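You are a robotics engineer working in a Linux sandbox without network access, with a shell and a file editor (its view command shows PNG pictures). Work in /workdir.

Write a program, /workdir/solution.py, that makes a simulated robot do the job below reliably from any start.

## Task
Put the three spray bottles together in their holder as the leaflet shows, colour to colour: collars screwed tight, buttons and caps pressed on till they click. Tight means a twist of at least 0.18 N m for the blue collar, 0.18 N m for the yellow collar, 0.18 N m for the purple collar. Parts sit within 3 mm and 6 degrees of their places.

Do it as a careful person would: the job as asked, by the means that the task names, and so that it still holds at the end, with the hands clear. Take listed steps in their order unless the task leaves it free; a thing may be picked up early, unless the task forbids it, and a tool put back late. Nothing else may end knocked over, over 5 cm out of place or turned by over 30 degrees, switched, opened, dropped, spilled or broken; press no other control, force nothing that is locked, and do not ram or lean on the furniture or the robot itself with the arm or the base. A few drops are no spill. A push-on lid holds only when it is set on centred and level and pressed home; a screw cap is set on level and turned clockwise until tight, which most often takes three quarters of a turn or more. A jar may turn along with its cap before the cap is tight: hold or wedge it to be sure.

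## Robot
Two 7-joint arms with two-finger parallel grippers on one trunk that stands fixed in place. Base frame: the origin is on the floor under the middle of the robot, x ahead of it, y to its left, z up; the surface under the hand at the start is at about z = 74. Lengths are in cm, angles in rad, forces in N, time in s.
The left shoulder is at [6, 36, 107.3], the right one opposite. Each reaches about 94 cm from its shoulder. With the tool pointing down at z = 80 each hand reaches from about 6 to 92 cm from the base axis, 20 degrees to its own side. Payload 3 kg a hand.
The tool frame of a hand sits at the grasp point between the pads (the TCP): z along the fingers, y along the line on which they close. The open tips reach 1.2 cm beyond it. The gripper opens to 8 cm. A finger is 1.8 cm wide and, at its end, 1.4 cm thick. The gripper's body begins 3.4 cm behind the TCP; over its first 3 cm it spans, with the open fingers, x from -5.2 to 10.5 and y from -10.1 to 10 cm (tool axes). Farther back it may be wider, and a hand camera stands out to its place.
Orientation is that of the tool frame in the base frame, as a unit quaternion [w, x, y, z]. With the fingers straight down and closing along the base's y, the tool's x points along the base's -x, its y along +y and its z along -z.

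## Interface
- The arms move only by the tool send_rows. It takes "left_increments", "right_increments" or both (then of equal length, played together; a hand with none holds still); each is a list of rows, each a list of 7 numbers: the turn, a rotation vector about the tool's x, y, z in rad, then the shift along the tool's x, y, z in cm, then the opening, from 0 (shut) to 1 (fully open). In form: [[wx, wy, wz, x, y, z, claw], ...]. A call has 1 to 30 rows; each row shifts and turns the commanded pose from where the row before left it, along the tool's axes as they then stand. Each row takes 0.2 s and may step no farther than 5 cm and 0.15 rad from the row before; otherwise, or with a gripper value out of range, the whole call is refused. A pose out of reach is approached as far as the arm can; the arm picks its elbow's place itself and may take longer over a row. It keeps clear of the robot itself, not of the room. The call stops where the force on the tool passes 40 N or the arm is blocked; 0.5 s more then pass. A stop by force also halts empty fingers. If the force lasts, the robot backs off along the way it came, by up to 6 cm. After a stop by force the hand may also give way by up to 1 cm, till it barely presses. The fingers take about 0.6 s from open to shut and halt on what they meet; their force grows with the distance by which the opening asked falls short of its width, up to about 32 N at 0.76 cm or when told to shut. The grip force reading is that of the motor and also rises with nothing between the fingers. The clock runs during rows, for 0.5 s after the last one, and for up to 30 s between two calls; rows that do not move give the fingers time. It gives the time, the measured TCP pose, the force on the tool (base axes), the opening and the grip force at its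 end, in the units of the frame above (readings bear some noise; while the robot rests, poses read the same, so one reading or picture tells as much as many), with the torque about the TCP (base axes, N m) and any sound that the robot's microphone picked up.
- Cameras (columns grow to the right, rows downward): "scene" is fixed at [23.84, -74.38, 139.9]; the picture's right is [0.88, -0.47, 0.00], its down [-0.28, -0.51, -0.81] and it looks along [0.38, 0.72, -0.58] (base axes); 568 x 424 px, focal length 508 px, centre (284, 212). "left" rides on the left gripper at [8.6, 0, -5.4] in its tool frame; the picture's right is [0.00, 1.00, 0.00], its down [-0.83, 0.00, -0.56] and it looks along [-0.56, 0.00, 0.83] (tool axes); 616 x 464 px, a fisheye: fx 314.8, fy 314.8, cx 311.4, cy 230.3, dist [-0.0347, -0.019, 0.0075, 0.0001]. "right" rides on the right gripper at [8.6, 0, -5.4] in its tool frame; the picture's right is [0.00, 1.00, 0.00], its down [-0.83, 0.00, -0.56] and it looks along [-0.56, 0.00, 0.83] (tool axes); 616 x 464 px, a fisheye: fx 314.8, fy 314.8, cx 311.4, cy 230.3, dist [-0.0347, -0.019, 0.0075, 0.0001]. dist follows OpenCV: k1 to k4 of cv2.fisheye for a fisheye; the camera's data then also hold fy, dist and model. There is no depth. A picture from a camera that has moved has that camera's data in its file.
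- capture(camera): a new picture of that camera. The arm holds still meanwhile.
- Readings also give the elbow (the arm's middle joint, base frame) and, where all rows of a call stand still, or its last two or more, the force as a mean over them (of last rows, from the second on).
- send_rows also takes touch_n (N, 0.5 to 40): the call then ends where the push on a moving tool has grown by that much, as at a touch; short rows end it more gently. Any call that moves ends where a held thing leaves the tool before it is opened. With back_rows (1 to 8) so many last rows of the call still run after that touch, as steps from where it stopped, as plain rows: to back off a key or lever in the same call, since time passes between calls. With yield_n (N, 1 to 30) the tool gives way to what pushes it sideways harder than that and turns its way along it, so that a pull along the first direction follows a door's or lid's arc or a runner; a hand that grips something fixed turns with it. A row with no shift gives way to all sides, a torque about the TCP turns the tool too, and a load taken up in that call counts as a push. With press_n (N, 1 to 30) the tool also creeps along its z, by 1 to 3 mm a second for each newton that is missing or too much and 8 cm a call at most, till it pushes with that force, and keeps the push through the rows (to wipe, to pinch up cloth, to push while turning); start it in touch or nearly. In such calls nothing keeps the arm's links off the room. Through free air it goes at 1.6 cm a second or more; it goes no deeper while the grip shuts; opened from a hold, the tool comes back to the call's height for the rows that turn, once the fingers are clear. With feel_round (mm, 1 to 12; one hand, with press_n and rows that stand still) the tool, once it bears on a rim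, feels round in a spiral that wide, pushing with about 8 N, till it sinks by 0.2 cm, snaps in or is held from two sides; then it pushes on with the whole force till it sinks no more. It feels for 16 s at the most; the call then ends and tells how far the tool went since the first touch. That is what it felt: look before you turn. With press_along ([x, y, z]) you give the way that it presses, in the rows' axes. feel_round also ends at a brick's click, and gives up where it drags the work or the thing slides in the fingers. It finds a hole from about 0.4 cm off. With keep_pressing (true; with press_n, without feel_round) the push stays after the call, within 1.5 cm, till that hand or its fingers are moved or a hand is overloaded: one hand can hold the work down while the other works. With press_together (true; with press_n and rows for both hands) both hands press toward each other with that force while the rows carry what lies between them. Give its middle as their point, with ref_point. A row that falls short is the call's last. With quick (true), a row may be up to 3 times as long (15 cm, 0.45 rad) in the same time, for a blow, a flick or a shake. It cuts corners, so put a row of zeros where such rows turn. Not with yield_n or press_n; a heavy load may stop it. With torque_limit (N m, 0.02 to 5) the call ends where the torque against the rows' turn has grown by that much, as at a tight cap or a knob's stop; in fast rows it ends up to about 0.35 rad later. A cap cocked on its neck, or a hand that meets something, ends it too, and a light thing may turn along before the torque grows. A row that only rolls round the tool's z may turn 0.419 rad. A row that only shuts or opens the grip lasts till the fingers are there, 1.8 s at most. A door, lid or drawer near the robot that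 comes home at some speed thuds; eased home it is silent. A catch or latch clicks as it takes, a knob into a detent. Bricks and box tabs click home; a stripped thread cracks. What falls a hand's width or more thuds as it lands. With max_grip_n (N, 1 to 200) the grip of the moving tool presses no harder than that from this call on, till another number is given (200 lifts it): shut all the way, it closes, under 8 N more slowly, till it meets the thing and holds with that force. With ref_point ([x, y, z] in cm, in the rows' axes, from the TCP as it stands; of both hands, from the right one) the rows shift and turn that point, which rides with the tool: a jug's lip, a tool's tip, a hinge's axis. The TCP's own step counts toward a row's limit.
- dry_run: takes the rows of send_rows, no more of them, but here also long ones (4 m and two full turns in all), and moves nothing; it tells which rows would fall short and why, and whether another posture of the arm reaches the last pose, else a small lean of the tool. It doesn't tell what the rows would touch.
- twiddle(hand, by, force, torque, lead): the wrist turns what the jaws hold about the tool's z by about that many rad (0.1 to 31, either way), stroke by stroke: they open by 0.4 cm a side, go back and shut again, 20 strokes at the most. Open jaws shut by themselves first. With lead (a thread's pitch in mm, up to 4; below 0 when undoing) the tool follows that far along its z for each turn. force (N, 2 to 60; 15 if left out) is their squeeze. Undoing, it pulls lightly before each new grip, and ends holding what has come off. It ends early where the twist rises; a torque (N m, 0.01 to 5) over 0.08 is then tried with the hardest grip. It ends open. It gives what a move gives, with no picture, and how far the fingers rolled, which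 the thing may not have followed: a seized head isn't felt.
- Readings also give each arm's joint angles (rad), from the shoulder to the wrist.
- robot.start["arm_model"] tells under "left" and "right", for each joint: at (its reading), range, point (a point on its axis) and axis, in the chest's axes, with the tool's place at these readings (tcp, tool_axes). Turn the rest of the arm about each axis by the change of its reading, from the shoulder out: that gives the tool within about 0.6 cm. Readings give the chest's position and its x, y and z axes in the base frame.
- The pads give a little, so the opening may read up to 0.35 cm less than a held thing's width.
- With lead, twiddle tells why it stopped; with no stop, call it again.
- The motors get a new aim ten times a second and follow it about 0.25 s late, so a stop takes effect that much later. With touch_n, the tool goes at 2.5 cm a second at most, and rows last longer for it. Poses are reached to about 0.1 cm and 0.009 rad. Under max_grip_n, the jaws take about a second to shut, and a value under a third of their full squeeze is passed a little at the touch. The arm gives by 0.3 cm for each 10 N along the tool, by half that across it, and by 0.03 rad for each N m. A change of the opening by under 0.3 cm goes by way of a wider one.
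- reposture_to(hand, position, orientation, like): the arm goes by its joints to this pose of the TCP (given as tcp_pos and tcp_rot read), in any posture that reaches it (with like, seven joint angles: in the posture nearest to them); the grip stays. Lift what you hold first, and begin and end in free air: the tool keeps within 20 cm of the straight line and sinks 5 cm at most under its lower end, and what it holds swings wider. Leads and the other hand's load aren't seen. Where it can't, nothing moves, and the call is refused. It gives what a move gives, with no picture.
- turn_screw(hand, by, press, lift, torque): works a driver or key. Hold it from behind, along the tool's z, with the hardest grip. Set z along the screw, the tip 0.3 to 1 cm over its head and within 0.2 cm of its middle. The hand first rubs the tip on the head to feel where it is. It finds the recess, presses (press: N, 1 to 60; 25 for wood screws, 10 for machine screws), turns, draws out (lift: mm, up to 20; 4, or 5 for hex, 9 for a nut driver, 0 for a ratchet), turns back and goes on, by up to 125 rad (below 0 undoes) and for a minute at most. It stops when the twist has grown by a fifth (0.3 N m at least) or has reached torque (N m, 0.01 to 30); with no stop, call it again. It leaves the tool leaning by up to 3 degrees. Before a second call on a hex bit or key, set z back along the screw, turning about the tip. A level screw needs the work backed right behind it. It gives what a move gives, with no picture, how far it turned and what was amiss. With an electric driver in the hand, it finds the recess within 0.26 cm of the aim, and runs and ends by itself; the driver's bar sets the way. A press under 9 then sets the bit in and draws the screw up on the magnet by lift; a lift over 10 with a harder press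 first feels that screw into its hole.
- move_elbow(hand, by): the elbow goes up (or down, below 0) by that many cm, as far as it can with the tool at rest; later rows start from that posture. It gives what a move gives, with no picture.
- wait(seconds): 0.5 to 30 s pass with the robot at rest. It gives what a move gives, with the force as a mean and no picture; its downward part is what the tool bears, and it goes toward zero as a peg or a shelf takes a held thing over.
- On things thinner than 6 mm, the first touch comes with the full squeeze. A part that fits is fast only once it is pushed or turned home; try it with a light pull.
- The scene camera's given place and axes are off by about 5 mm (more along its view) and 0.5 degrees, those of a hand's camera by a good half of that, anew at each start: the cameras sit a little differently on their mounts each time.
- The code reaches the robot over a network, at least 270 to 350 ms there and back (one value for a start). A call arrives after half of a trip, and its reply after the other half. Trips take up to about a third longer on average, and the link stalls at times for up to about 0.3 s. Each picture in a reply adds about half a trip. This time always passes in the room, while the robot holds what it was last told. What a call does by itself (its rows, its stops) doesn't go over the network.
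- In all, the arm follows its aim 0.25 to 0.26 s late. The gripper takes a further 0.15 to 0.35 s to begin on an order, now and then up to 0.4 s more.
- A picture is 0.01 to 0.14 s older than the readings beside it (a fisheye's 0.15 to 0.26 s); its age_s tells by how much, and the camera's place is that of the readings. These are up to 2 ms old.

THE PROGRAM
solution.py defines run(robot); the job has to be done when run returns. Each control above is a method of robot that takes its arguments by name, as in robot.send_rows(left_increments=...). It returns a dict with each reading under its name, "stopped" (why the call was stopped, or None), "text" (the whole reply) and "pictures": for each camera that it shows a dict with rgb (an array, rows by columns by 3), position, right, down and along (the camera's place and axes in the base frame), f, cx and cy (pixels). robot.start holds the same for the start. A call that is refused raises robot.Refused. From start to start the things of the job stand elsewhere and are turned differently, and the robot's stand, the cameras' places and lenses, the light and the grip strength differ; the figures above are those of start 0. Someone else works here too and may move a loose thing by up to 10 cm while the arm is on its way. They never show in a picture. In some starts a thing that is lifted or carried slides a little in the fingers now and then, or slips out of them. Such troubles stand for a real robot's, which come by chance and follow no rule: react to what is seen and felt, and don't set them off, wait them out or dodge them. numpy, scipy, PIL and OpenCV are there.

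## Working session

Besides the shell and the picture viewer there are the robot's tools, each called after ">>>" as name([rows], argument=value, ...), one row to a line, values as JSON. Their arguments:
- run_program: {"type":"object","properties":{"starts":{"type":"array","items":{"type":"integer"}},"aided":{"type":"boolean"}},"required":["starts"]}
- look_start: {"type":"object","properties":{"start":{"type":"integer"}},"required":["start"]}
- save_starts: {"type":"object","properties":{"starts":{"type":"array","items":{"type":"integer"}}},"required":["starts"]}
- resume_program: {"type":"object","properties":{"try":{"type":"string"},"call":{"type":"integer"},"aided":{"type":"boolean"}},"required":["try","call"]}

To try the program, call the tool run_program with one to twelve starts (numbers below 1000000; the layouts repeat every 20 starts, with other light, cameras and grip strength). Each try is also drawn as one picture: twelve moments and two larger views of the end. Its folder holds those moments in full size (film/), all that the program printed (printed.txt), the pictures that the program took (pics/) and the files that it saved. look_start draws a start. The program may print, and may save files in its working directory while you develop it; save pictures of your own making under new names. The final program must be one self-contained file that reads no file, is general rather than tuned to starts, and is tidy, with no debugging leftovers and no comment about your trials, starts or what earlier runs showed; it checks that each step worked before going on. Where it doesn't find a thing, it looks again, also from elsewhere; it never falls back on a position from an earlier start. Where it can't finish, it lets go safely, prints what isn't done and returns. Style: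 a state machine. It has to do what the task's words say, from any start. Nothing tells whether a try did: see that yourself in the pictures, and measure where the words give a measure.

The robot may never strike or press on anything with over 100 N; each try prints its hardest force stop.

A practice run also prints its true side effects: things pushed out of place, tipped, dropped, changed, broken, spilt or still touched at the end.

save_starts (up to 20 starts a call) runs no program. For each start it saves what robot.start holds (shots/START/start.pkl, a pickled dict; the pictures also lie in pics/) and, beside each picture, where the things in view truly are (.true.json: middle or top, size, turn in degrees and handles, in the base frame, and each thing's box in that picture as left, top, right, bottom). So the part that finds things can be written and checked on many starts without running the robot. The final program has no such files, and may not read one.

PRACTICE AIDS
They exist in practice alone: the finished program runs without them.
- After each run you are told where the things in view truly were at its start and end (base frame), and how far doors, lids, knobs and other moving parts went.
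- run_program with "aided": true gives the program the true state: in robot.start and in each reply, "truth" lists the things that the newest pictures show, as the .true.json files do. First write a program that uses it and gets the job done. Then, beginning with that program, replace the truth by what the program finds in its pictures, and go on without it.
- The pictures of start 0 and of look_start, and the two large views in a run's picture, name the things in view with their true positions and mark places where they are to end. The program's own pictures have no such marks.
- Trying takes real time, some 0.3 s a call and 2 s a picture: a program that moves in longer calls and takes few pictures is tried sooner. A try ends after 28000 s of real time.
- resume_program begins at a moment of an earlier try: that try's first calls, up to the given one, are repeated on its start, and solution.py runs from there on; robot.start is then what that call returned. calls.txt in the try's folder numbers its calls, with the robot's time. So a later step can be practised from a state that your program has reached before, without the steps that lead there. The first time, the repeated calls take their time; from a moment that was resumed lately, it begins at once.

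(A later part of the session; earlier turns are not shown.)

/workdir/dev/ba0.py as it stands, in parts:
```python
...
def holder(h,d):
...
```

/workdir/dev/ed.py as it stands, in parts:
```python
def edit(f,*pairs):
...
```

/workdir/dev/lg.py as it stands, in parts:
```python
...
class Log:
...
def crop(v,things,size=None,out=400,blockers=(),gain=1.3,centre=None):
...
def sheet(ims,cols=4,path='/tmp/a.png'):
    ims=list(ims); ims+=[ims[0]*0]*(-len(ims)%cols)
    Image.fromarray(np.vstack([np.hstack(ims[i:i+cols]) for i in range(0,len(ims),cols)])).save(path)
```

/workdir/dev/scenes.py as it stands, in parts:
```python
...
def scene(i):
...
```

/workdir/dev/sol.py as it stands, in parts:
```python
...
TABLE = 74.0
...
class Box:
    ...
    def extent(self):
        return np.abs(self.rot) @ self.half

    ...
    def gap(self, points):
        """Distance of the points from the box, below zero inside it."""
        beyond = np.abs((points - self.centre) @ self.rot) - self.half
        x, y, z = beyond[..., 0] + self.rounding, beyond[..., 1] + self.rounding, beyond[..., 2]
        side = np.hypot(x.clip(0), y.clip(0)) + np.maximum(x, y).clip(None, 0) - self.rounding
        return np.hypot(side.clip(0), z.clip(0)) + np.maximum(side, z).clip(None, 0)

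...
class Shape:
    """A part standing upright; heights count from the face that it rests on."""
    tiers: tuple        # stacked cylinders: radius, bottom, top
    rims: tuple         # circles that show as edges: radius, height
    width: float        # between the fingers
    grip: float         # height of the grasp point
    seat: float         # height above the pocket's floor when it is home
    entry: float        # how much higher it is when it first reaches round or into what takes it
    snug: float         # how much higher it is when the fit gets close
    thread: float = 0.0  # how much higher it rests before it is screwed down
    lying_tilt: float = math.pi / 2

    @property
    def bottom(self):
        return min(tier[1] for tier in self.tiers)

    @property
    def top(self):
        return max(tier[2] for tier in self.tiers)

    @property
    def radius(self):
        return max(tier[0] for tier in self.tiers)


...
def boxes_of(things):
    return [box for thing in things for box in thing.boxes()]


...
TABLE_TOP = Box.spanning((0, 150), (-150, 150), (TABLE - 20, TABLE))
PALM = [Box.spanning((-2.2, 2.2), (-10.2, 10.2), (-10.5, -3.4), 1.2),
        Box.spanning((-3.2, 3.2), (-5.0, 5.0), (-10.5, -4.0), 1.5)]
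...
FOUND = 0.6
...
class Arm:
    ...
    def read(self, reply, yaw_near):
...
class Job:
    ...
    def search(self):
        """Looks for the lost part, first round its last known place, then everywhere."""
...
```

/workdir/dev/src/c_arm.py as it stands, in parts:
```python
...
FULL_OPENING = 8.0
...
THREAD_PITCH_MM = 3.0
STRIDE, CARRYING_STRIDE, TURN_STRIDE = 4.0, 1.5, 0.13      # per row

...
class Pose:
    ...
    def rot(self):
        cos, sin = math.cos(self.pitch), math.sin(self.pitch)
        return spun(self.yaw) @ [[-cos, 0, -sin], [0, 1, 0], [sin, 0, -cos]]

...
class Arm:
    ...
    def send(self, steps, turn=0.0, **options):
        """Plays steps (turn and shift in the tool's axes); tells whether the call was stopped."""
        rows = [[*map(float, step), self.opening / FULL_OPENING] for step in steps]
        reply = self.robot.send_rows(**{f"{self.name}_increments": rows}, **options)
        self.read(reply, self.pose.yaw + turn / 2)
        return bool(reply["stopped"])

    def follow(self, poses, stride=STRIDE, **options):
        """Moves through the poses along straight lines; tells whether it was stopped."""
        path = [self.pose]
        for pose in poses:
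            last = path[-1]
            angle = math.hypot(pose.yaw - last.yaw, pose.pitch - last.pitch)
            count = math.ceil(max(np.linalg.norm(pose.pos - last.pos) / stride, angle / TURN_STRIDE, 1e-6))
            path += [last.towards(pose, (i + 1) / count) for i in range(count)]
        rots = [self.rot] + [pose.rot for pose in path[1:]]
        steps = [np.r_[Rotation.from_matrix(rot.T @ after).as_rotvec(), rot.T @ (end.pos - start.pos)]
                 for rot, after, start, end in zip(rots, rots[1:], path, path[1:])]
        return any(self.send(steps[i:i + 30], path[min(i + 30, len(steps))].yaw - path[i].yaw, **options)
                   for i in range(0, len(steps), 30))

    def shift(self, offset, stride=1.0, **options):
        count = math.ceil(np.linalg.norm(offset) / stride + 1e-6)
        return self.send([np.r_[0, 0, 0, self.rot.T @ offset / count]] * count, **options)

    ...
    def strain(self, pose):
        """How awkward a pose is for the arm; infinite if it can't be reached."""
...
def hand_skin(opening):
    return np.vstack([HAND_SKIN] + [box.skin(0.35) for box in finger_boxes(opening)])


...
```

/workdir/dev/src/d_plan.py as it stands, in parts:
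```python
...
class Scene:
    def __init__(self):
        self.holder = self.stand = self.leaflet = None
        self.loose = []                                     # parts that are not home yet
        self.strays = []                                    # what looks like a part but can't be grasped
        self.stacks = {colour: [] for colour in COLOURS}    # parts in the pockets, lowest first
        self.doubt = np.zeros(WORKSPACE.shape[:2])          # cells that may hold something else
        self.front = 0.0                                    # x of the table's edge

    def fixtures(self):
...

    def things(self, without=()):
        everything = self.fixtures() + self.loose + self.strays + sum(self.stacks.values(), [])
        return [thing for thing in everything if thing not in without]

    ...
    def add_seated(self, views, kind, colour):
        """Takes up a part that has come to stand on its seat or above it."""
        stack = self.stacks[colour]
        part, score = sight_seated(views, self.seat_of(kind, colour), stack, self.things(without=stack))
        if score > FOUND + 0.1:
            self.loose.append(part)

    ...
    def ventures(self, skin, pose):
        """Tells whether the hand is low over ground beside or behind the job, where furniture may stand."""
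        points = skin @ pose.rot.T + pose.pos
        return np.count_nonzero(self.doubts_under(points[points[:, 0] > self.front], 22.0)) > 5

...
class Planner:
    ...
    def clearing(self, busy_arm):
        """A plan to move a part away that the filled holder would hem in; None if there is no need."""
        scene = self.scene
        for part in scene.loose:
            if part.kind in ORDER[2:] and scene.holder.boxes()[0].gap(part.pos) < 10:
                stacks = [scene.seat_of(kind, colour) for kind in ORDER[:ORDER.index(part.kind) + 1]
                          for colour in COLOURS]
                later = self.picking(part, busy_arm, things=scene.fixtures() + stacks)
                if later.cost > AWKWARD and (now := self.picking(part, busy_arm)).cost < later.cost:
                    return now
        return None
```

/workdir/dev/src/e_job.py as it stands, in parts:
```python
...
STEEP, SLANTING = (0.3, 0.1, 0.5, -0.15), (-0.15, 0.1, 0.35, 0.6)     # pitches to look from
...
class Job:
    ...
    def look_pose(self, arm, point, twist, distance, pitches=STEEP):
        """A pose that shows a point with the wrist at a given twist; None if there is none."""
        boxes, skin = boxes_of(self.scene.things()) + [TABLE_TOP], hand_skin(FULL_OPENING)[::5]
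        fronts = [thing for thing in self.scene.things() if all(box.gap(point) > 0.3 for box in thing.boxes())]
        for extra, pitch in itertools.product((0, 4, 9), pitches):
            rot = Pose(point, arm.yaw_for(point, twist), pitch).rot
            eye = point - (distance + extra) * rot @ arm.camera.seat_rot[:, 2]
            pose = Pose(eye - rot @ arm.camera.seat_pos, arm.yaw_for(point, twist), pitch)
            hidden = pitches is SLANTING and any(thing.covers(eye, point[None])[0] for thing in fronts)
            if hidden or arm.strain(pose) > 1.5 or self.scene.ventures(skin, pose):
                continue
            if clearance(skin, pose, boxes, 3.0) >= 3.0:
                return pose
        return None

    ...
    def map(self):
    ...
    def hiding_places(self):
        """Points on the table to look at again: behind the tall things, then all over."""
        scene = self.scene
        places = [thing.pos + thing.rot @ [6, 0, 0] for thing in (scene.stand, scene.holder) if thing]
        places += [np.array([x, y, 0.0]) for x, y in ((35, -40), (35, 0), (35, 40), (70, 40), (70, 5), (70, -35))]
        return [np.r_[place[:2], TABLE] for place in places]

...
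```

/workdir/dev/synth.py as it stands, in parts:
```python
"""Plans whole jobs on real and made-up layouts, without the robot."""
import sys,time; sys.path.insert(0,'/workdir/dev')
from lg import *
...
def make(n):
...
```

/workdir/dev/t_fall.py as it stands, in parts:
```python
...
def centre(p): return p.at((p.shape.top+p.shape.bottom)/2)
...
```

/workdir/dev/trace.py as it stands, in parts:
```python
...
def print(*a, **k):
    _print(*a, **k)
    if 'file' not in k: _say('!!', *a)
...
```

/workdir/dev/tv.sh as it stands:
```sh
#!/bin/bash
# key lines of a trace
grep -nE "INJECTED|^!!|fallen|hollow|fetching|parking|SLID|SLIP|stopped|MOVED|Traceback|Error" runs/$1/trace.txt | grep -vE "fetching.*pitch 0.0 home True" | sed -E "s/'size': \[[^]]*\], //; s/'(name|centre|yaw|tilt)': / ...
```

```bash
cd /workdir; dev/tv.sh 027_start139 200 | head -50; n=$(grep -n "rows must" runs/027_start139/trace.txt | head -1 | cut -d: -f1); sed -n $((n-62)),$((n+22))p runs/027_start139/trace.txt | cut -c1-190 | sed 's/q35=[^ ]*//'
```

```text
98: parking [55. 24. 75.66] yaw -0.24 pitch 0.40
110: MOVED {'spray button', [55.0, 23.8, 74.7], -145.0, 0
116: fallen button 3 24.0 [55.07 23.83 74.72] ax [-0. 0. 1.] 0.83 | [44.4 12.99 75.73] ax [0. 0. 1.] 0.61 | [44.3 9.19 79.96] ax [0.59 0.52 0.61] 0.53 |
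125: fallen button 4 6.0 [55.06 23.83 74.72] ax [-0. 0. 1.] 0.82 |
126: hollow top 0.01/0.71 top 0.01/0.71 top 0.00/0.72 top 0.01/0.71
158:INJECTED ('bottle', 'yellow', 'release')
159:!! release: the yellow bottle does not sit right
166: MOVED {'yellow bottle', [43.8, -2.0, 79.4], -90.0, 0
265:INJECTED ('pump', 'blue', 'release')
266:!! release: the pump does not sit right
272: MOVED {'spray pump', [43.8, 6.6, 81.2], -69.0, 0
279: fallen pump 3 24.0 [67.72 16.36 75.29] ax [-0.51 0.85 0.12] 0.42 | [67.89 15.72 79.24] ax [ 0.67 0.41 -0.61] 0.37 | [43.98 11.87 76.29] ax [0.36 0.93 0.12] 0.36 |
290: fallen pump 4 6.0 [67.9 16.28 75.29] ax [0.01 0.99 0.12] 0.39 | [68.81 16.61 75.29] ax [-0.77 0.63 0.12] 0.00 | [69.24 16.89 75.29] ax [-0.75 0.65 0.12] 0.00 |
302: fallen pump 4 6.0 [68.29 16.3 75.79] ax [0.06 0.99 0.12] 0.38 | [68.37 15.25 75.79] ax [0.08 0.99 0.12] 0.31 | [69.54 16.28 78.36] ax [ 0.06 1. -0.03] 0.25 |
313: fallen pump 4 6.0 [43.49 5.44 85.33] ax [-0.85 -0.52 0.12] 0.26 | [40.37 10.29 78.48] ax [-0.1 0.99 0.12] 0.01 | [41.29 6.32 75.29] ax [0.13 0.98 0.12] 0.00 |
343: look #64 call 209 TRUE [43.7, 6.5, 91.2] foot 85.8 yaw -45.0 tilt 2 DIN [ 0.27 0.04 -0.01] SLIP
348:!! seat: the rows must be a list of 1 to 30 entries
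350: parking None
366: fallen pump 3 24.0 [ 54.67 -49.76 75.29] ax [0.98 0.14 0.12] 0.37 | [ 45.57 -47.65 75.29] ax [0.97 0.22 0.12] 0.34 | [ 71.33 -47.78 75.29] ax [0.83 0.54 0.12] 0.29 |
399:!! seat: the rows must be a list of 1 to 30 entries
401: parking None
417: fallen pump 3 24.0 [ 44.57 -17.32 76.29] ax [-0.04 -0.99 0.12] 0.39 | [ 62.69 -47.88 75.29] ax [ 0.99 -0.08 0.12] 0.31 | [ 61.64 -28.36 96.55] ax [ 0.99 -0.17 0.01] 0.21 |
427: fallen pump 4 6.0 [ 42.75 -10.73 87.83] ax [-0.85 0.07 0.53] 0.01 | [ 46.55 -11.42 75.29] ax [-0.2 -0.97 0.12] 0.00 | [ 44.39 -17.48 75.29] ax [ 0.81 -0.57 0.12] 0.00 |
452: look #83 call 271 TRUE [43.8, 6.5, 91.2] foot 85.7 yaw -47.0 tilt 3 DIN [ 0.25 0.06 -0.09] SLIP
456: look #84 call 273 TRUE [43.8, 6.4, 91.2] foot 85.7 yaw -47.0 tilt 3 DIN [ 0.25 0.04 -0.11] SLIP
461:!! seat: the rows must be a list of 1 to 30 entries
463: parking None
479: fallen pump 3 24.0 [ 45.65 -49.26 75.29] ax [-0.95 0.28 0.12] 0.37 | [ 45.87 -47.79 75.29] ax [0.99 0.01 0.12] 0.36 | [ 71.97 -48.28 75.29] ax [0.15 0.98 0.12] 0.19 |
485: fallen pump 2 6.0 [ 42.43 -48.28 75.29] ax [ 0.99 -0.05 0.12] 0.34 | [ 49.34 -49.6 75.29] ax [-0.73 0.67 0.12] 0.31 | [ 41. -48.52 75.29] ax [-0.99 -0.1 0.12] 0.29 |
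519:!! seat: the rows must be a list of 1 to 30 entries
521: parking None
537: fallen pump 3 24.0 [ 46.18 -47.72 75.29] ax [0.89 0.44 0.12] 0.38 | [ 47.94 -47.78 75.29] ax [-0.99 -0.01 0.12] 0.38 | [ 49.95 -47.63 75.29] ax [0.85 0.52 0.12] 0.36 |
543: fallen pump 2 6.0 [ 41.1 -48.71 75.29] ax [-0.99 -0.08 0.12] 0.29 | [ 41.25 -49.29 75.29] ax [0.09 0.99 0.12] 0.28 | [ 44.97 -49.39 75.29] ax [-0.98 0.14 0.12] 0.23 |
550: fallen pump 2 6.0 [ 53.64 -48.65 75.29] ax [ 0.99 -0.12 0.12] 0.31 | [ 51.15 -48.48 75.29] ax [ 0.99 -0.08 0.12] 0.30 | [ 42.99 -49.24 75.29] ax [0.14 0.98 0.12] 0.27 |
557: fallen pump 2 6.0 [ 54.15 -48.85 75.29] ax [-0.53 0.84 0.12] 0.30 | [ 53.11 -48.6 75.29] ax [ 0.99 -0.11 0.12] 0.27 | [ 44.33 -49.26 75.29] ax [0.13 0.99 0.12] 0.26 |
591:!! seat: the rows must be a list of 1 to 30 entries
593: parking None
609: fallen pump 3 24.0 [ 49.13 -47.7 75.29] ax [-0.99 0. 0.12] 0.35 | [ 45.71 -45.01 81.62] ax [0.68 0.56 0.48] 0.34 | [ 44.35 -49.06 75.29] ax [-0.94 0.31 0.12] 0.30 |
642:!! seat: the rows must be a list of 1 to 30 entries
644: parking None
660: fallen pump 3 24.0 [ 44.47 -17.26 76.29] ax [ 0.11 -0.99 0.12] 0.43 | [ 62.88 -47.61 75.29] ax [ 0.99 -0.03 0.12] 0.33 | [ 70.37 -47.5 75.29] ax [-0.82 0.57 0.12] 0.24 |
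670: fallen pump 4 6.0 [ 40.39 -15.29 89.02] ax [-0.24 -0.95 0.2 ] 0.10 | [ 41.6 -11.52 75.29] ax [ 0.17 -0.98 0.12] 0.00 | [ 46.36 -13.09 75.29] ax [-0.22 -0.97 0.12] 0.00 |
704:!! seat: the rows must be a list of 1 to 30 entries
706: parking None
721: fallen pump 3 24.0 [ 44.66 -17.19 76.29] ax [ 0. -0.99 0.12] 0.47 | [ 44.24 -47.46 75.29] ax [0.99 0.05 0.12] 0.42 | [ 53.83 -47.71 75.29] ax [-0.44 0.89 0.12] 0.41 |
731: fallen pump 4 6.0 [ 45.72 -22.45 75.29] ax [-0.48 0.87 0.12] 0.02 | [ 47.41 -23.48 75.29] ax [0.82 0.55 0.12] 0.01 |
737: fallen pump 2 6.0 [ 43.13 -49.04 75.29] ax [0.13 0.99 0.12] 0.32 | [ 39.73 -49.24 75.29] ax [0.1 0.99 0.12] 0.28 | [ 39.75 -49.24 75.29] ax [0.11 0.99 0.12] 0.27 |
744: fallen pump 2 6.0 [ 57.67 -49.05 75.29] ax [-0.36 0.93 0.12] 0.32 | [ 57.67 -49.05 75.29] ax [-0.36 0.93 0.12] 0.32 | [ 57.41 -54.61 75.29] ax [-0.52 -0.84 0.12] 0.29 |
778:!! seat: the rows must be a list of 1 to 30 entries
780: parking None
   look #50 call 169 TRUE [43.8, 6.6, 81.2] foot 75.8 yaw -69.0 tilt 0
   l170 t=410.4 n=1 p=[62.84 18.06 89.56] y=-0.31 pt=-0.15 w=8.02 f=[ 0.1 -0.2 -0.5] mz=0.0 
   l171 t=413.8 n=13 p=[63.47  9.83 89.74] y=0.99 pt=-0.14 w=8.02 f=[-0.5 -0.3  0. ] mz=0.0 
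   look #51 call 172 TRUE [43.8, 6.6, 81.2] foot 75.8 yaw -69.0 tilt 0
   fallen pump 4 6.0 [67.9  16.28 75.29] ax [0.01 0.99 0.12] 0.39 | [68.81 16.61 75.29] ax [-0.77  0.63  0.12] 0.00 | [69.24 16.89 75.29] ax [-0.75  0.65  0.12] 0.00 |
   l173 t=423.3 n=1 p=[63.5   9.85 91.6 ] y=0.99 pt=-0.15 w=8.02 f=[0.3 0.4 0.1] mz=0.01 
   l174 t=430.1 n=30 p=[66.34 14.82 91.58] y=-2.53 pt=0.28 w=8.02 f=[0.  0.  0.1] mz=-0.01 
   l175 t=432.3 n=6 p=[66.83 15.78 91.52] y=-3.12 pt=0.35 w=8.02 f=[0.7 0.9 0.2] mz=0.0 
   look #52 call 176 TRUE [43.8, 6.6, 81.2] foot 75.8 yaw -69.0 tilt 0
   l177 t=434.0 n=1 p=[66.72 15.69 94.51] y=-3.11 pt=0.35 w=8.02 f=[-0.8  0.   0. ] mz=-0.02 
   l178 t=437.4 n=13 p=[68.96 23.34 93.48] y=-1.72 pt=-0.15 w=8.02 f=[-0.4 -0.4  0.7] mz=0.03 
   look #53 call 179 TRUE [43.8, 6.6, 81.2] foot 75.8 yaw -69.0 tilt 0
   l180 t=441.5 n=13 p=[63.31 17.32 90.68] y=-0.31 pt=-0.14 w=8.02 f=[-0.5  0.9 -0.2] mz=-0.03 
   look #54 call 181 TRUE [43.8, 6.6, 81.2] foot 75.8 yaw -69.0 tilt 0
   l182 t=445.2 n=12 p=[65.19 11.51 90.54] y=0.98 pt=-0.15 w=8.02 f=[-1.3 -0.6  0.5] mz=-0.04 
   look #55 call 183 TRUE [43.8, 6.6, 81.2] foot 75.8 yaw -69.0 tilt 0
   fallen pump 4 6.0 [68.29 16.3  75.79] ax [0.06 0.99 0.12] 0.38 | [68.37 15.25 75.79] ax [0.08 0.99 0.12] 0.31 | [69.54 16.28 78.36] ax [ 0.06  1.   -0.03] 0.25 |
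   l184 t=461.5 n=30 p=[51.84 10.86 90.51] y=-2.54 pt=-0.15 w=8.02 f=[-0.4  0.2  0.3] mz=0.0 
   l185 t=463.9 n=8 p=[48.7  10.71 87.67] y=-3.36 pt=-0.15 w=8.02 f=[ 0.5 -0.4 -0.4] mz=-0.04 
   look #56 call 186 TRUE [43.8, 6.6, 81.2] foot 75.8 yaw -69.0 tilt 0
   l187 t=467.8 n=13 p=[45.92 16.53 87.69] y=-1.97 pt=-0.15 w=8.02 f=[ 0.1 -0.6 -0.8] mz=-0.03 
   look #57 call 188 TRUE [43.8, 6.6, 81.2] foot 75.8 yaw -69.0 tilt 0
   l189 t=471.7 n=13 p=[39.77 14.48 87.56] y=-0.57 pt=-0.15 w=8.02 f=[-0.4  0.3  0.9] mz=0.0 
   look #58 call 190 TRUE [43.8, 6.6, 81.2] foot 75.8 yaw -69.0 tilt 0
   l191 t=473.4 n=1 p=[39.74 14.48 88.63] y=-0.57 pt=-0.15 w=8.02 f=[-0.2  0.2  0.2] mz=-0.04 
   l192 t=476.8 n=13 p=[42.6  10.58 88.46] y=0.74 pt=0.10 w=8.02 f=[-0.1  0.5  0.4] mz=-0.04 
   look #59 call 193 TRUE [43.8, 6.6, 81.2] foot 75.8 yaw -69.0 tilt 0
   fallen pump 4 6.0 [43.49  5.44 85.33] ax [-0.85 -0.52  0.12] 0.26 | [40.37 10.29 78.48] ax [-0.1   0.99  0.12] 0.01 | [41.29  6.32 75.29] ax [0.13 0.98 0.12] 0.00 |
CHOOSE [('pump', 'blue')] cpu 93
   fetching pump [ 57.99 -26.99  83.7 ] cost 3.20 right yaw 0.49 pitch 0.0 home True at [ 57.99 -26.99  85.3 ]
APPROACH [('pump', 'blue')] cpu 94
   l194 t=488.8 n=5 p=[ 42.71  10.54 106.11] y=0.74 pt=0.10 w=8.02 f=[ 0.5 -0.5 -0.5] mz=0.0 
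   l195 t=492.3 n=13 p=[ 41.84  52.09 106.01] y=0.00 pt=-0.00 w=8.02 f=[ 0.2 -0.3  0.5] mz=0.03 
   r196 t=495.9 n=13 p=[ 57.83 -27.    92.19] y=0.50 pt=0.00 w=2.33 f=[0.6 1.2 0.2] mz=0.0 
   look #60 call 197 TRUE [57.9, -27.0, 80.9] foot 75.5 yaw -73.0 tilt 0
   resight [ 57.96 -26.96  83.7 ] off [-0.02  0.03  0.  ] tilt 0.00 sup [0.82]
GRASP [('pump', 'blue')] cpu 94
   r198 t=499.9 n=7 p=[ 58.07 -27.    85.71] y=0.50 pt=0.00 w=2.33 f=[-0.3 -1.   0. ] mz=0.0  touch_n=4
   r199 t=500.9 n=1 p=[ 57.98 -26.96  85.23] y=0.50 pt=0.00 w=2.33 f=[ 0.2  0.  -0.2] mz=-0.01  touch_n=4
   r200 t=502.6 n=2 p=[ 57.97 -26.97  85.22] y=0.49 pt=0.00 w=1.17 f=[-0.3 -0.2 -0.3] mz=0.01 
CARRY [('pump', 'blue')] cpu 94
   r201 t=505.2 n=8 p=[ 57.96 -27.01  96.21] y=0.49 pt=0.00 w=1.17 f=[-0.8 -0.2  0.3] mz=0.0 
   r202 t=512.0 n=30 p=[43.66  6.58 95.61] y=0.99 pt=-0.01 w=1.17 f=[-0.6 -0.3 -0.2] mz=-0.02 
SEAT [('pump', 'blue')] cpu 94
   look #61 call 203 TRUE [43.7, 6.5, 91.3] foot 85.9 yaw -45.0 tilt 0 DIN [ 0.05  0.01 -0.02]
   held [43.69  6.56 94.11] tilt 0.008 off [-0.03  0.02  0.  ] sup 0.63
   held [43.69  6.56 94.11] tilt 0.008 off [-0.03  0.02  0.  ] sup 0.63
   sight_seat [43.78  6.59 84.  ] err [  0.09   0.03 -10.11]
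   r204 t=514.1 n=9 p=[43.83  6.64 95.56] y=0.99 pt=0.01 w=1.17 f=[ 0.3 -0.1  0.3] mz=0.01  touch_n=4 TOUCH
   look #62 call 205 TRUE [43.7, 6.5, 91.3] foot 85.8 yaw -45.0 tilt 1 DIN [ 0.14  0.09 -0.11]
   held [43.83  6.6  94.02] tilt 0.005 off [-0.03  0.02  0.  ] sup 0.63
   sight_seat [43.78  6.59 84.  ] err [ -0.05  -0.01 -10.02]
   r206 t=516.2 n=9 p=[43.8   6.61 95.55] y=0.99 pt=0.01 w=1.17 f=[ 0.4 -0.5  1.2] mz=-0.04  touch_n=4 TOUCH
   look #63 call 207 TRUE [43.7, 6.5, 91.2] foot 85.8 yaw -45.0 tilt 1 DIN [ 0.09  0.08 -0.04]
   held [43.8   6.57 93.99] tilt 0.005 off [-0.03  0.03  0.  ] sup 0.69
   sight_seat [43.89  6.76 84.  ] err [ 0.09  0.19 -9.99]
   r208 t=518.2 n=9 p=[43.82  6.72 95.57] y=0.99 pt=-0.01 w=1.17 f=[ 0.5 -0.1 -0.1] mz=0.03  touch_n=4 TOUCH
   look #64 call 209 TRUE [43.7, 6.5, 91.2] foot 85.8 yaw -45.0 tilt 2 DIN [ 0.27  0.04 -0.01] SLIP
   held [43.82  6.73 94.01] tilt 0.009 off [-0.04  0.03  0.  ] sup 0.72
   sight_seat [43.93  6.73 84.  ] err [  0.11   0.   -10.01]
   r210 t=520.3 n=9 p=[43.96  6.79 95.53] y=0.99 pt=-0.01 w=1.17 f=[ 0.   0.  -0.2] mz=-0.02  touch_n=4 TOUCH
   align home 85.56
!! seat: the rows must be a list of 1 to 30 entries
RECOVER [('pump', 'blue')] cpu 95
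   parking None
PARK [('pump', 'blue')] cpu 95
   r211 t=521.8 n=2 p=[43.94  6.78 97.61] y=0.99 pt=0.01 w=1.17 f=[ 0.  -0.2 -0.4] mz=0.04 
   r212 t=528.7 n=30 p=[ 57.79 -26.92  97.4 ] y=0.49 pt=-0.01 w=1.17 f=[ 0.1 -0.4  0. ] mz=-0.02 
   r213 t=534.7 n=25 p=[ 57.94 -26.92  85.27] y=0.49 pt=0.00 w=1.17 f=[-0.7 -0.6 -0.6] mz=-0.02  touch_n=3 TOUCH
   r214 t=536.1 n=2 p=[ 57.94 -26.92  85.27] y=0.50 pt=0.00 w=2.3 f=[-0.8 -0.3 -0.2] mz=0.01 
   r215 t=537.7 n=4 p=[ 57.99 -27.06  92.29] y=0.50 pt=0.00 w=2.3 f=[ 0.1  0.  -0.5] mz=0.01 
SEARCH [('pump', 'blue')] cpu 95
   r216 t=538.8 n=1 p=[ 57.98 -27.04  93.03] y=0.50 pt=0.00 w=2.3 f=[-0.4 -0.8 -0.6] mz=0.01 
   r217 t=540.6 n=5 p=[ 56.41 -27.36  93.02] y=0.37 pt=0.30 w=8.0 f=[-0.1 -0.2 -0.9] mz=0.0 
   look #65 call 218 TRUE [57.8, -27.0, 80.9] foot 75.5 yaw -74.0 tilt 0
   r219 t=544.3 n=12 p=[ 57.94 -28.68  93.07] y=1.58 pt=0.31 w=8.0 f=[-0.7 -0.4 -0.4] mz=0.0 
   look #66 call 220 TRUE [57.8, -27.0, 80.9] foot 75.5 yaw -74.0 tilt 0
   r221 t=548.1 n=12 p=[ 59.44 -27.53  92.98] y=2.77 pt=0.30 w=8.0 f=[-0.4 -0.4 -0.9] mz=0.0 
   look #67 call 222 TRUE [57.8, -27.0, 80.9] foot 75.5 yaw -74.0 tilt 0
   seated [43.93  6.73 84.  ] 0.00
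   fallen pump 3 24.0 [ 54.67 -49.76  75.29] ax [0.98 0.14 0.12] 0.37 | [ 45.57 -47.65  75.29] ax [0.97 0.22 0.12] 0.34 | [ 71.33 -47.78  75.29] ax [0.83 0.54 0.12] 0.29 |
CHOOSE [('pump', 'blue')] cpu 107
   fetching pump [ 56.38 -21.72  83.7 ] cost 2.90 right yaw 0.67 pitch 0.0 home True at [ 56.38 -21.72  85.3 ]
APPROACH [('pump', 'blue')] cpu 108
   r223 t=565.9 n=19 p=[ 56.39 -21.74  92.35] y=0.67 pt=-0.00 w=2.35 f=[ 0.6 -0.8  0.3] mz=0.0 
```

```bash
cd /workdir; sed -n 262,281p runs/027_start139/trace.txt | cut -c1-190 | sed 's/q35=[^ ]*//'; grep -n "seated" runs/027_start1*/trace.txt | awk '$NF>0.2' | head -20;  dev/tv.sh 027_start139 230 | grep -vE "fallen|parking None|rows must|SLIP" | tail -28; sed -n 95,112p runs/027_start139/trace.txt | cut -c1-170 | head -3; sed -n 84,96p runs/027_start139/trace.txt | cut -c1-170
```

```text
RELEASE [('pump', 'blue')] cpu 55
   l153 t=370.7 n=2 p=[43.75  6.64 85.74] y=-0.98 pt=-0.00 w=2.28 f=[-0.5 -0.4 -0.9] mz=0.02 
   l154 t=372.3 n=3 p=[43.7   6.58 89.71] y=-0.98 pt=-0.00 w=2.28 f=[-0.6 -0.2 -0.4] mz=-0.01 
INJECTED ('pump', 'blue', 'release')
!! release: the pump does not sit right
RECOVER [('pump', 'blue')] cpu 55
   l155 t=373.7 n=2 p=[43.68  6.56 89.75] y=-0.98 pt=-0.00 w=3.37 f=[ 0.8 -0.3  0. ] mz=-0.02 
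   l156 t=375.3 n=4 p=[43.78  6.65 96.72] y=-0.98 pt=-0.00 w=3.37 f=[-0.2  0.1  0. ] mz=-0.02 
SEARCH [('pump', 'blue')] cpu 55
   l157 t=377.0 n=4 p=[42.69  7.74 93.06] y=-0.87 pt=0.30 w=8.02 f=[0.2 0.6 0.3] mz=0.02 
   MOVED {'name': 'spray pump', 'centre': [43.8, 6.6, 81.2], 'size': [2.3, 2.3, 10.8], 'yaw': -69.0, 'tilt': 0, 'foot_top_z': [75.8, 86.6]} [[54.7, -16.5, 80.9], [56.3, -21.7, 80.9], [57.9, 
   look #45 call 158 TRUE [43.8, 6.6, 81.2] foot 75.8 yaw -69.0 tilt 0
   l159 t=380.7 n=12 p=[44.57  8.03 93.07] y=-2.06 pt=0.30 w=8.02 f=[-0.4 -0.1  0.2] mz=-0.04 
   look #46 call 160 TRUE [43.8, 6.6, 81.2] foot 75.8 yaw -69.0 tilt 0
   l161 t=384.5 n=12 p=[45.38  6.32 93.18] y=-3.27 pt=0.30 w=8.02 f=[ 0.6 -0.1  0.1] mz=-0.03 
   look #47 call 162 TRUE [43.8, 6.6, 81.2] foot 75.8 yaw -69.0 tilt 0
   seated [43.86  6.58 83.97] 0.66
   fallen pump 3 24.0 [67.72 16.36 75.29] ax [-0.51  0.85  0.12] 0.42 | [67.89 15.72 79.24] ax [ 0.67  0.41 -0.61] 0.37 | [43.98 11.87 76.29] ax [0.36 0.93 0.12] 0.36 |
   l163 t=399.3 n=9 p=[66.67 16.38 87.62] y=-3.11 pt=0.35 w=8.02 f=[0.5 0.1 0.5] mz=-0.02 
   look #48 call 164 TRUE [43.8, 6.6, 81.2] foot 75.8 yaw -69.0 tilt 0
runs/027_start122/trace.txt:132:   seated [43.81 -7.07 74.79] 0.93
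runs/027_start122/trace.txt:242:   seated [43.93  1.31 84.06] 0.75
runs/027_start122/trace.txt:434:   seated [43.8  -7.03 83.46] 0.80
runs/027_start122/trace.txt:605:   seated [ 43.8  -15.46  83.39] 0.85
runs/027_start122/trace.txt:696:   seated [44.03  1.21 85.92] 0.30
runs/027_start139/trace.txt:172:   seated [43.84 -1.96 74.73] 0.96
runs/027_start139/trace.txt:278:   seated [43.86  6.58 83.97] 0.66
runs/027_start139/trace.txt:1489:   seated [43.92 -2.05 83.38] 0.89
98: parking [55. 24. 75.66] yaw -0.24 pitch 0.40
110: MOVED {'spray button', [55.0, 23.8, 74.7], -145.0, 0
126: hollow top 0.01/0.71 top 0.01/0.71 top 0.00/0.72 top 0.01/0.71
158:INJECTED ('bottle', 'yellow', 'release')
159:!! release: the yellow bottle does not sit right
166: MOVED {'yellow bottle', [43.8, -2.0, 79.4], -90.0, 0
265:INJECTED ('pump', 'blue', 'release')
266:!! release: the pump does not sit right
272: MOVED {'spray pump', [43.8, 6.6, 81.2], -69.0, 0
1045: MOVED {'spray pump', [64.5, -16.0, 74.8], -47.0, 83
1267: fetching pump [ 63.58 -18.59 75.15] cost inf 
1268:!! there is no room to grasp the pump
1396: l871 t=2359.9 n=22 p=[82.43 35.14 92.99] y=-1.75 pt=0.31 w=8.02 f=[-5.2 0.2 2.1] mz=-0.1 stopped in row 15 (left hand): the force on the tool passed its limit at 48 N (the readings are from after the
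1397:!! look: the arm was stopped on its way
1400: l874 t=2362.9 n=17 p=[82. 34.69 94.23] y=-1.71 pt=0.30 w=8.02 f=[-5.4 -0.7 -0.2] mz=-0.1 stopped in row 2 (left hand): the force on the tool passed its limit at 42 N (the readings are from after the 
1401:!! look: the arm was stopped on its way
1476:INJECTED ('collar', 'yellow', 'release')
1477:!! release: the yellow collar does not sit right
1483: MOVED {'yellow collar', [43.9, -2.1, 84.5], 151.0, 0
1548: twiddle 957 t=2601.7 p=[43.74 -2.04 84.34] y=1.47 w=5.24 fingers rolled: 13.003 strokes: 7 stopped: the twist at the wrist rose to the torque asked for
1594: fetching yellow cap [37.96 5.19 74. ] cost 2.37 right yaw -0.00 pitch -0.3 home True at [37.96 5.19 76.81]
1652:!! not done: pump of the blue bottle: too many setbacks; collar of the blue bottle; button of the blue bottle; cap of the blue bottle; pump of the purple bottle: none was found that could be grasped; collar of the purple bott
   l59 t=153.8 n=7 p=[49.33 -9.23 76.13] y=-3.15 pt=0.40 w=2.6 f=[0.3 0.4 0.4] mz=0.01 q35=-0.2,-0.8 touch_n=4
   l60 t=154.8 n=1 p=[49.61 -9.33 75.63] y=-3.14 pt=0.40 w=2.6 f=[-1.4 -0.8 -0.9] mz=-0.01 q35=-0.2,-0.8 touch_n=4
   l61 t=156.4 n=2 p=[49.71 -9.26 75.66] y=-3.14 pt=0.40 w=1.41 f=[ 0.8 -0.8 -0.1] mz=0.01 q35=-0.2,-0.8
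   top_sits True blue bottle rise -0.06 tilt 0.004 sup 0.96
CHOOSE [('bottle', 'yellow')] cpu 28
   clearing button [49.66 -9.23 74.  ] cost 9.77 left yaw -3.14 pitch 0.4 home False at [49.66 -9.23 75.66]
APPROACH [('bottle', 'yellow')] cpu 37
   r54 t=137.0 n=6 p=[ 43.62   6.38 106.08] y=1.58 pt=0.01 w=5.29 f=[0.7 0.  0.3] mz=-0.01 q35=0.6,-0.1
   r55 t=141.5 n=18 p=[ 42.11 -52.1  105.76] y=-0.00 pt=0.00 w=7.96 f=[0.3 0.3 0.2] mz=-0.03 q35=-0.0,0.0
   l56 t=148.3 n=30 p=[50.03 -9.21 94.16] y=-3.14 pt=0.40 w=2.6 f=[-0.9  0.2  1.3] mz=-0.01 q35=-0.0,-0.6
   l57 t=149.7 n=3 p=[50.01 -9.22 82.42] y=-3.14 pt=0.40 w=2.6 f=[-0.1 -0.1 -0.2] mz=-0.01 q35=-0.1,-0.7
   look #20 call 58 TRUE [49.6, -9.2, 74.7] foot 74.0 yaw 49.0 tilt 0
   resight [49.63 -9.23 74.  ] off [-0.04 -0.    0.  ] tilt 0.00 sup [0.92]
GRASP [('bottle', 'yellow')] cpu 37
   l59 t=153.8 n=7 p=[49.33 -9.23 76.13] y=-3.15 pt=0.40 w=2.6 f=[0.3 0.4 0.4] mz=0.01 q35=-0.2,-0.8 touch_n=4
   l60 t=154.8 n=1 p=[49.61 -9.33 75.63] y=-3.14 pt=0.40 w=2.6 f=[-1.4 -0.8 -0.9] mz=-0.01 q35=-0.2,-0.8 touch_n=4
```

```bash
cd /workdir; grep -h "seated" runs/02[0-7]_*/trace.txt | sed 's/[][]//g' | awk '{k=($4<76)?"bottle":($4<84.0-0.1)?"collar":($4<84.45)?"pump":($4<85.7)?"cap/any":"button/any"; if($5>0.3) print k,$4,$5}' | sort | uniq -c; grep -h "seated" runs/02[0-7]_*/trace.txt | wc -l; sed -n 1392,1402p runs/027_start139/trace.txt | cut -c1-120; sed -n 1030,1046p runs/027_start139/trace.txt | cut -c1-150; cat > /tmp/t7.py <<'E'
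import sys,re; sys.path.insert(0,'dev')
from lg import *
T=open('runs/027_start139/trace.txt').read().split('\n')[1385:1408]
ns=[int(m[1]) for l in T if (m:=re.search(r'look #(\d+)',l))]
L=Log('027_start139'); ims=[crop(L[i],[],size=310,out=420) for i in ns[-3:]]
sheet(ims,3)
E
python3 /tmp/t7.py
```

```text
      1 bottle 74.73 0.96
      1 bottle 74.79 0.93
      1 button/any 85.82 0.34
      1 button/any 85.89 0.35
      1 collar 83.38 0.89
      1 collar 83.39 0.85
      1 collar 83.46 0.80
      1 pump 83.97 0.66
      1 pump 84.06 0.75
204
   fallen pump 0 6.0
   l869 t=2355.6 n=21 p=[74.23 20.35 93.16] y=-0.22 pt=-0.15 w=8.02 f=[ 0.3 -0.2  0.3] mz=0.04 q35=-0.3,0.2
   look #285 call 870 TRUE [43.7, 6.4, 81.2] foot 75.8 yaw -83.0 tilt 0
   fallen pump 1 6.0
   l871 t=2359.9 n=22 p=[82.43 35.14 92.99] y=-1.75 pt=0.31 w=8.02 f=[-5.2  0.2  2.1] mz=-0.1 q35=-0.2,-0.2 stopped in r
!! look: the arm was stopped on its way
   look #286 call 872 TRUE [43.7, 6.4, 81.2] foot 75.8 yaw -83.0 tilt 0
   l873 t=2361.6 n=1 p=[81.98 35.24 94.37] y=-1.75 pt=0.31 w=8.02 f=[-20.5   0.4  -9.3] mz=-0.28 q35=-0.2,-0.2
   l874 t=2362.9 n=17 p=[82.   34.69 94.23] y=-1.71 pt=0.30 w=8.02 f=[-5.4 -0.7 -0.2] mz=-0.1 q35=-0.2,-0.2 stopped in r
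!! look: the arm was stopped on its way
   look #287 call 875 TRUE [43.7, 6.4, 81.2] foot 75.8 yaw -83.0 tilt 0
   sight_seat [43.96  6.62 84.  ] err [-0.05 -0.05 -9.96]
   r615 t=1635.9 n=9 p=[43.79  6.59 93.94] y=0.98 pt=0.00 w=1.19 f=[-0.3  0.  -0.4] mz=-0.02 q35=0.8,-0.3 touch_n=4 TOUCH
   align home 85.56
!! seat: the rows must be a list of 1 to 30 entries
RECOVER [('pump', 'blue')] cpu 348
   parking None
PARK [('pump', 'blue')] cpu 348
   r616 t=1637.6 n=2 p=[43.8   6.57 96.01] y=0.98 pt=-0.00 w=1.19 f=[-1.   0.7  0.7] mz=0.01 q35=0.8,-0.3
   r617 t=1644.4 n=30 p=[ 58.28 -27.01  97.63] y=0.52 pt=-0.00 w=1.19 f=[-0.4  0.2 -0.5] mz=-0.05 q35=0.5,-0.1
   r618 t=1645.4 n=1 p=[ 58.28 -26.98  97.63] y=0.52 pt=-0.00 w=1.19 f=[-1.1  0.2  0.6] mz=-0.01 q35=0.5,-0.1
   r619 t=1648.3 n=26 p=[ 58.25 -26.92  93.43] y=0.52 pt=-0.00 w=1.19 f=[ 0.1 -0.2  0.3] mz=0.01 q35=0.5,-0.1 touch_n=3 TOUCH
   r620 t=1649.8 n=2 p=[ 58.2  -27.02  93.42] y=0.53 pt=-0.00 w=2.31 f=[-0.3  0.2 -0.4] mz=-0.01 q35=0.5,-0.1
   r621 t=1651.4 n=4 p=[ 58.19 -26.93 100.42] y=0.53 pt=-0.00 w=2.31 f=[0.3 0.5 0.1] mz=-0.01 q35=0.5,-0.0
SEARCH [('pump', 'blue')] cpu 348
   r622 t=1653.5 n=6 p=[ 56.83 -27.32  93.12] y=0.36 pt=0.30 w=8.04 f=[-0.6  0.2 -0.4] mz=-0.01 q35=0.5,-0.2
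   MOVED {'name': 'spray pump', 'centre': [64.5, -16.0, 74.8], 'size': [2.3, 2.3, 10.8], 'yaw': -47.0, 'tilt': 83, 'foot_top_z': [72.8, 76.8]} [[54.7,
   look #193 call 623 TRUE [56.5, -21.7, 80.9] foot 75.5 yaw -65.0 tilt 0
```

View /tmp/a.png

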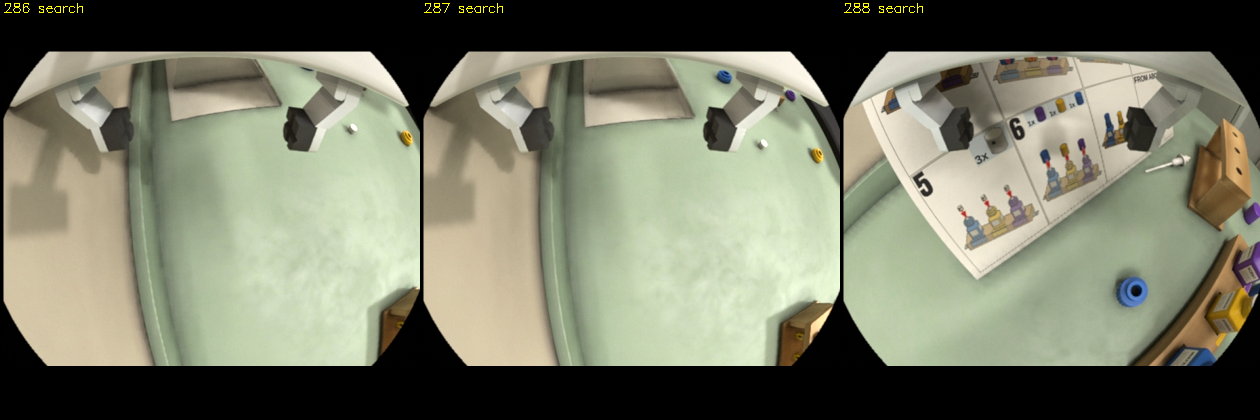

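```bash
cd /workdir; python3 - <<'E'
import sys; sys.path.insert(0,'/workdir/dev')
from ed import edit
edit('c_arm.py',("count = math.ceil(np.linalg.norm(offset) / stride + 1e-6)","count = min(MOST_ROWS, math.ceil(np.linalg.norm(offset) / stride + 1e-6))"),
("""        return any(self.send(steps[i:i + 30], path[min(i + 30, len(steps))].yaw - path[i].yaw, **options)
                   for i in range(0, len(steps), 30))
""","""        cuts = [*range(0, len(steps), MOST_ROWS), len(steps)]
        return any(self.send(steps[i:j], path[j].yaw - path[i].yaw, **options) for i, j in zip(cuts, cuts[1:]))
"""),
("STRIDE, CARRYING_STRIDE,","MOST_ROWS = 30\nSTRIDE, CARRYING_STRIDE,"))
edit('d_plan.py',("if score > FOUND + 0.1:","if score > 0.5:"),
("""        self.front = 0.0                                    # x of the table's edge
""","""        self.front = 0.0                                    # x of the table's front edge
"""),
("""    def things(self, without=()):""","""    @property
    def back(self):
        \"\"\"How far ahead the table is known to reach; a wall may stand right behind that.\"\"\"
        if self.leaflet is None:
            return self.holder.pos[0] + 42
        foot = self.leaflet.boxes()[1]
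        return max(foot.centre[0] + foot.extent[0], self.holder.pos[0] + 40)

    def things(self, without=()):"""))
edit('e_job.py',("""        boxes, skin = boxes_of(self.scene.things()) + [TABLE_TOP], hand_skin(FULL_OPENING)[::5]
        fronts = [thing for thing in self.scene.things() if all(box.gap(point) > 0.3 for box in thing.boxes())]
""","""        scene = self.scene
        boxes, skin = boxes_of(scene.things()) + [TABLE_TOP], hand_skin(FULL_OPENING)[::5]
        fronts = [thing for thing in scene.things() if all(box.gap(point) > 0.3 for box in thing.boxes())]
"""),
("""            if hidden or arm.strain(pose) > 1.5 or self.scene.ventures(skin, pose):
""","""            farthest = pose.pos[0] + max(PALM[0].half[1], (skin @ pose.rot[0]).max())
            if hidden or farthest > scene.back or arm.strain(pose) > 1.5 or scene.ventures(skin, pose):
"""))
E
dev/build.sh trace; cat > /tmp/t11.py <<'E'
import sys; sys.path.insert(0,'dev')
from synth import *
for n in range(20):
    sc,P=make(n); j=Job.__new__(Job); j.scene=sc; j.arms=P.arms; j.arm=None
    def cnt(point,tw,*a): return sum(any(j.look_pose(arm,point,t,*a) for arm in j.arms) for t in tw)
    pts=[p for p in sc.loose if p.kind!='pump']
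    A_=[cnt(np.r_[p.pos[:2],TABLE],(-0.2,-1.4,-2.6),28.0) for p in pts]; B=[cnt(p.middle,(-2.8,-1.4,0.0,1.3),21.0,SLANTING) for p in pts]
    print(n,f'back {sc.back-sc.holder.pos[0]:.1f} front {sc.front-sc.holder.pos[0]:.1f}','search',''.join(map(str,A_)),'inspect',''.join(map(str,B)),'places',[cnt(p,(-0.2,-1.4,-2.6),28.0) for p in j.hiding_places()],[p.pos[:2].round() for p,a,b in zip(pts,A_,B) if a<2 or b<2])
E
python3 /tmp/t11.py
```

```text
0 back 45.7 front -19.8 search 333333333333 inspect 444444444444 places [3, 3, 3, 3, 3, 3, 3, 3] []
1 back 40.0 front -20.8 search 333333333333 inspect 444444444344 places [3, 3, 3, 3, 3, 3, 2, 3] []
2 back 44.6 front -19.8 search 333333333333 inspect 444444434434 places [3, 3, 3, 3, 3, 3, 3, 3] []
3 back 44.3 front -19.8 search 333333333333 inspect 444444423424 places [3, 3, 3, 3, 3, 3, 3, 3] []
4 back 44.7 front -20.3 search 333333333333 inspect 444444444444 places [3, 3, 3, 3, 3, 3, 3, 3] []
5 back 42.2 front -19.8 search 333333333333 inspect 444444444434 places [3, 3, 3, 3, 3, 3, 3, 3] []
6 back 40.2 front -20.3 search 333333333333 inspect 444444444444 places [3, 3, 3, 3, 3, 3, 3, 3] []
7 back 42.8 front -19.8 search 333333333333 inspect 444444441444 places [3, 3, 3, 3, 3, 3, 3, 3] [array([33., 53.])]
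8 back 42.2 front -20.4 search 333333333333 inspect 444444444424 places [3, 3, 3, 3, 3, 3, 3, 3] []
9 back 43.8 front -19.8 search 333333333333 inspect 444444444444 places [3, 3, 3, 3, 3, 3, 3, 3] []
10 back 40.0 front -19.8 search 333333333333 inspect 444444444444 places [3, 3, 3, 3, 3, 3, 3, 3] []
11 back 43.8 front -19.8 search 333333333333 inspect 444444344444 places [3, 3, 3, 3, 3, 3, 3, 3] []
12 back 40.0 front -20.3 search 333333333333 inspect 444444344444 places [3, 3, 3, 3, 3, 3, 3, 3] []
13 back 45.2 front -19.8 search 333333333333 inspect 444444444444 places [3, 3, 3, 3, 3, 3, 3, 3] []
14 back 44.7 front -19.8 search 333333333333 inspect 444434444444 places [3, 3, 3, 3, 3, 3, 3, 3] []
15 back 45.8 front -20.3 search 333333333333 inspect 444444444344 places [3, 3, 3, 3, 3, 3, 3, 3] []
16 back 40.0 front -19.4 search 333333333333 inspect 444434444424 places [3, 3, 3, 3, 3, 3, 1, 3] []
17 back 45.2 front -20.3 search 333333333333 inspect 444444444444 places [3, 3, 3, 3, 3, 3, 3, 3] []
18 back 42.2 front -19.8 search 333333333333 inspect 444444444444 places [3, 3, 3, 3, 3, 3, 3, 3] []
19 back 42.2 front -19.8 search 333333333333 inspect 444444433444 places [3, 3, 3, 3, 3, 3, 3, 3] []
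```

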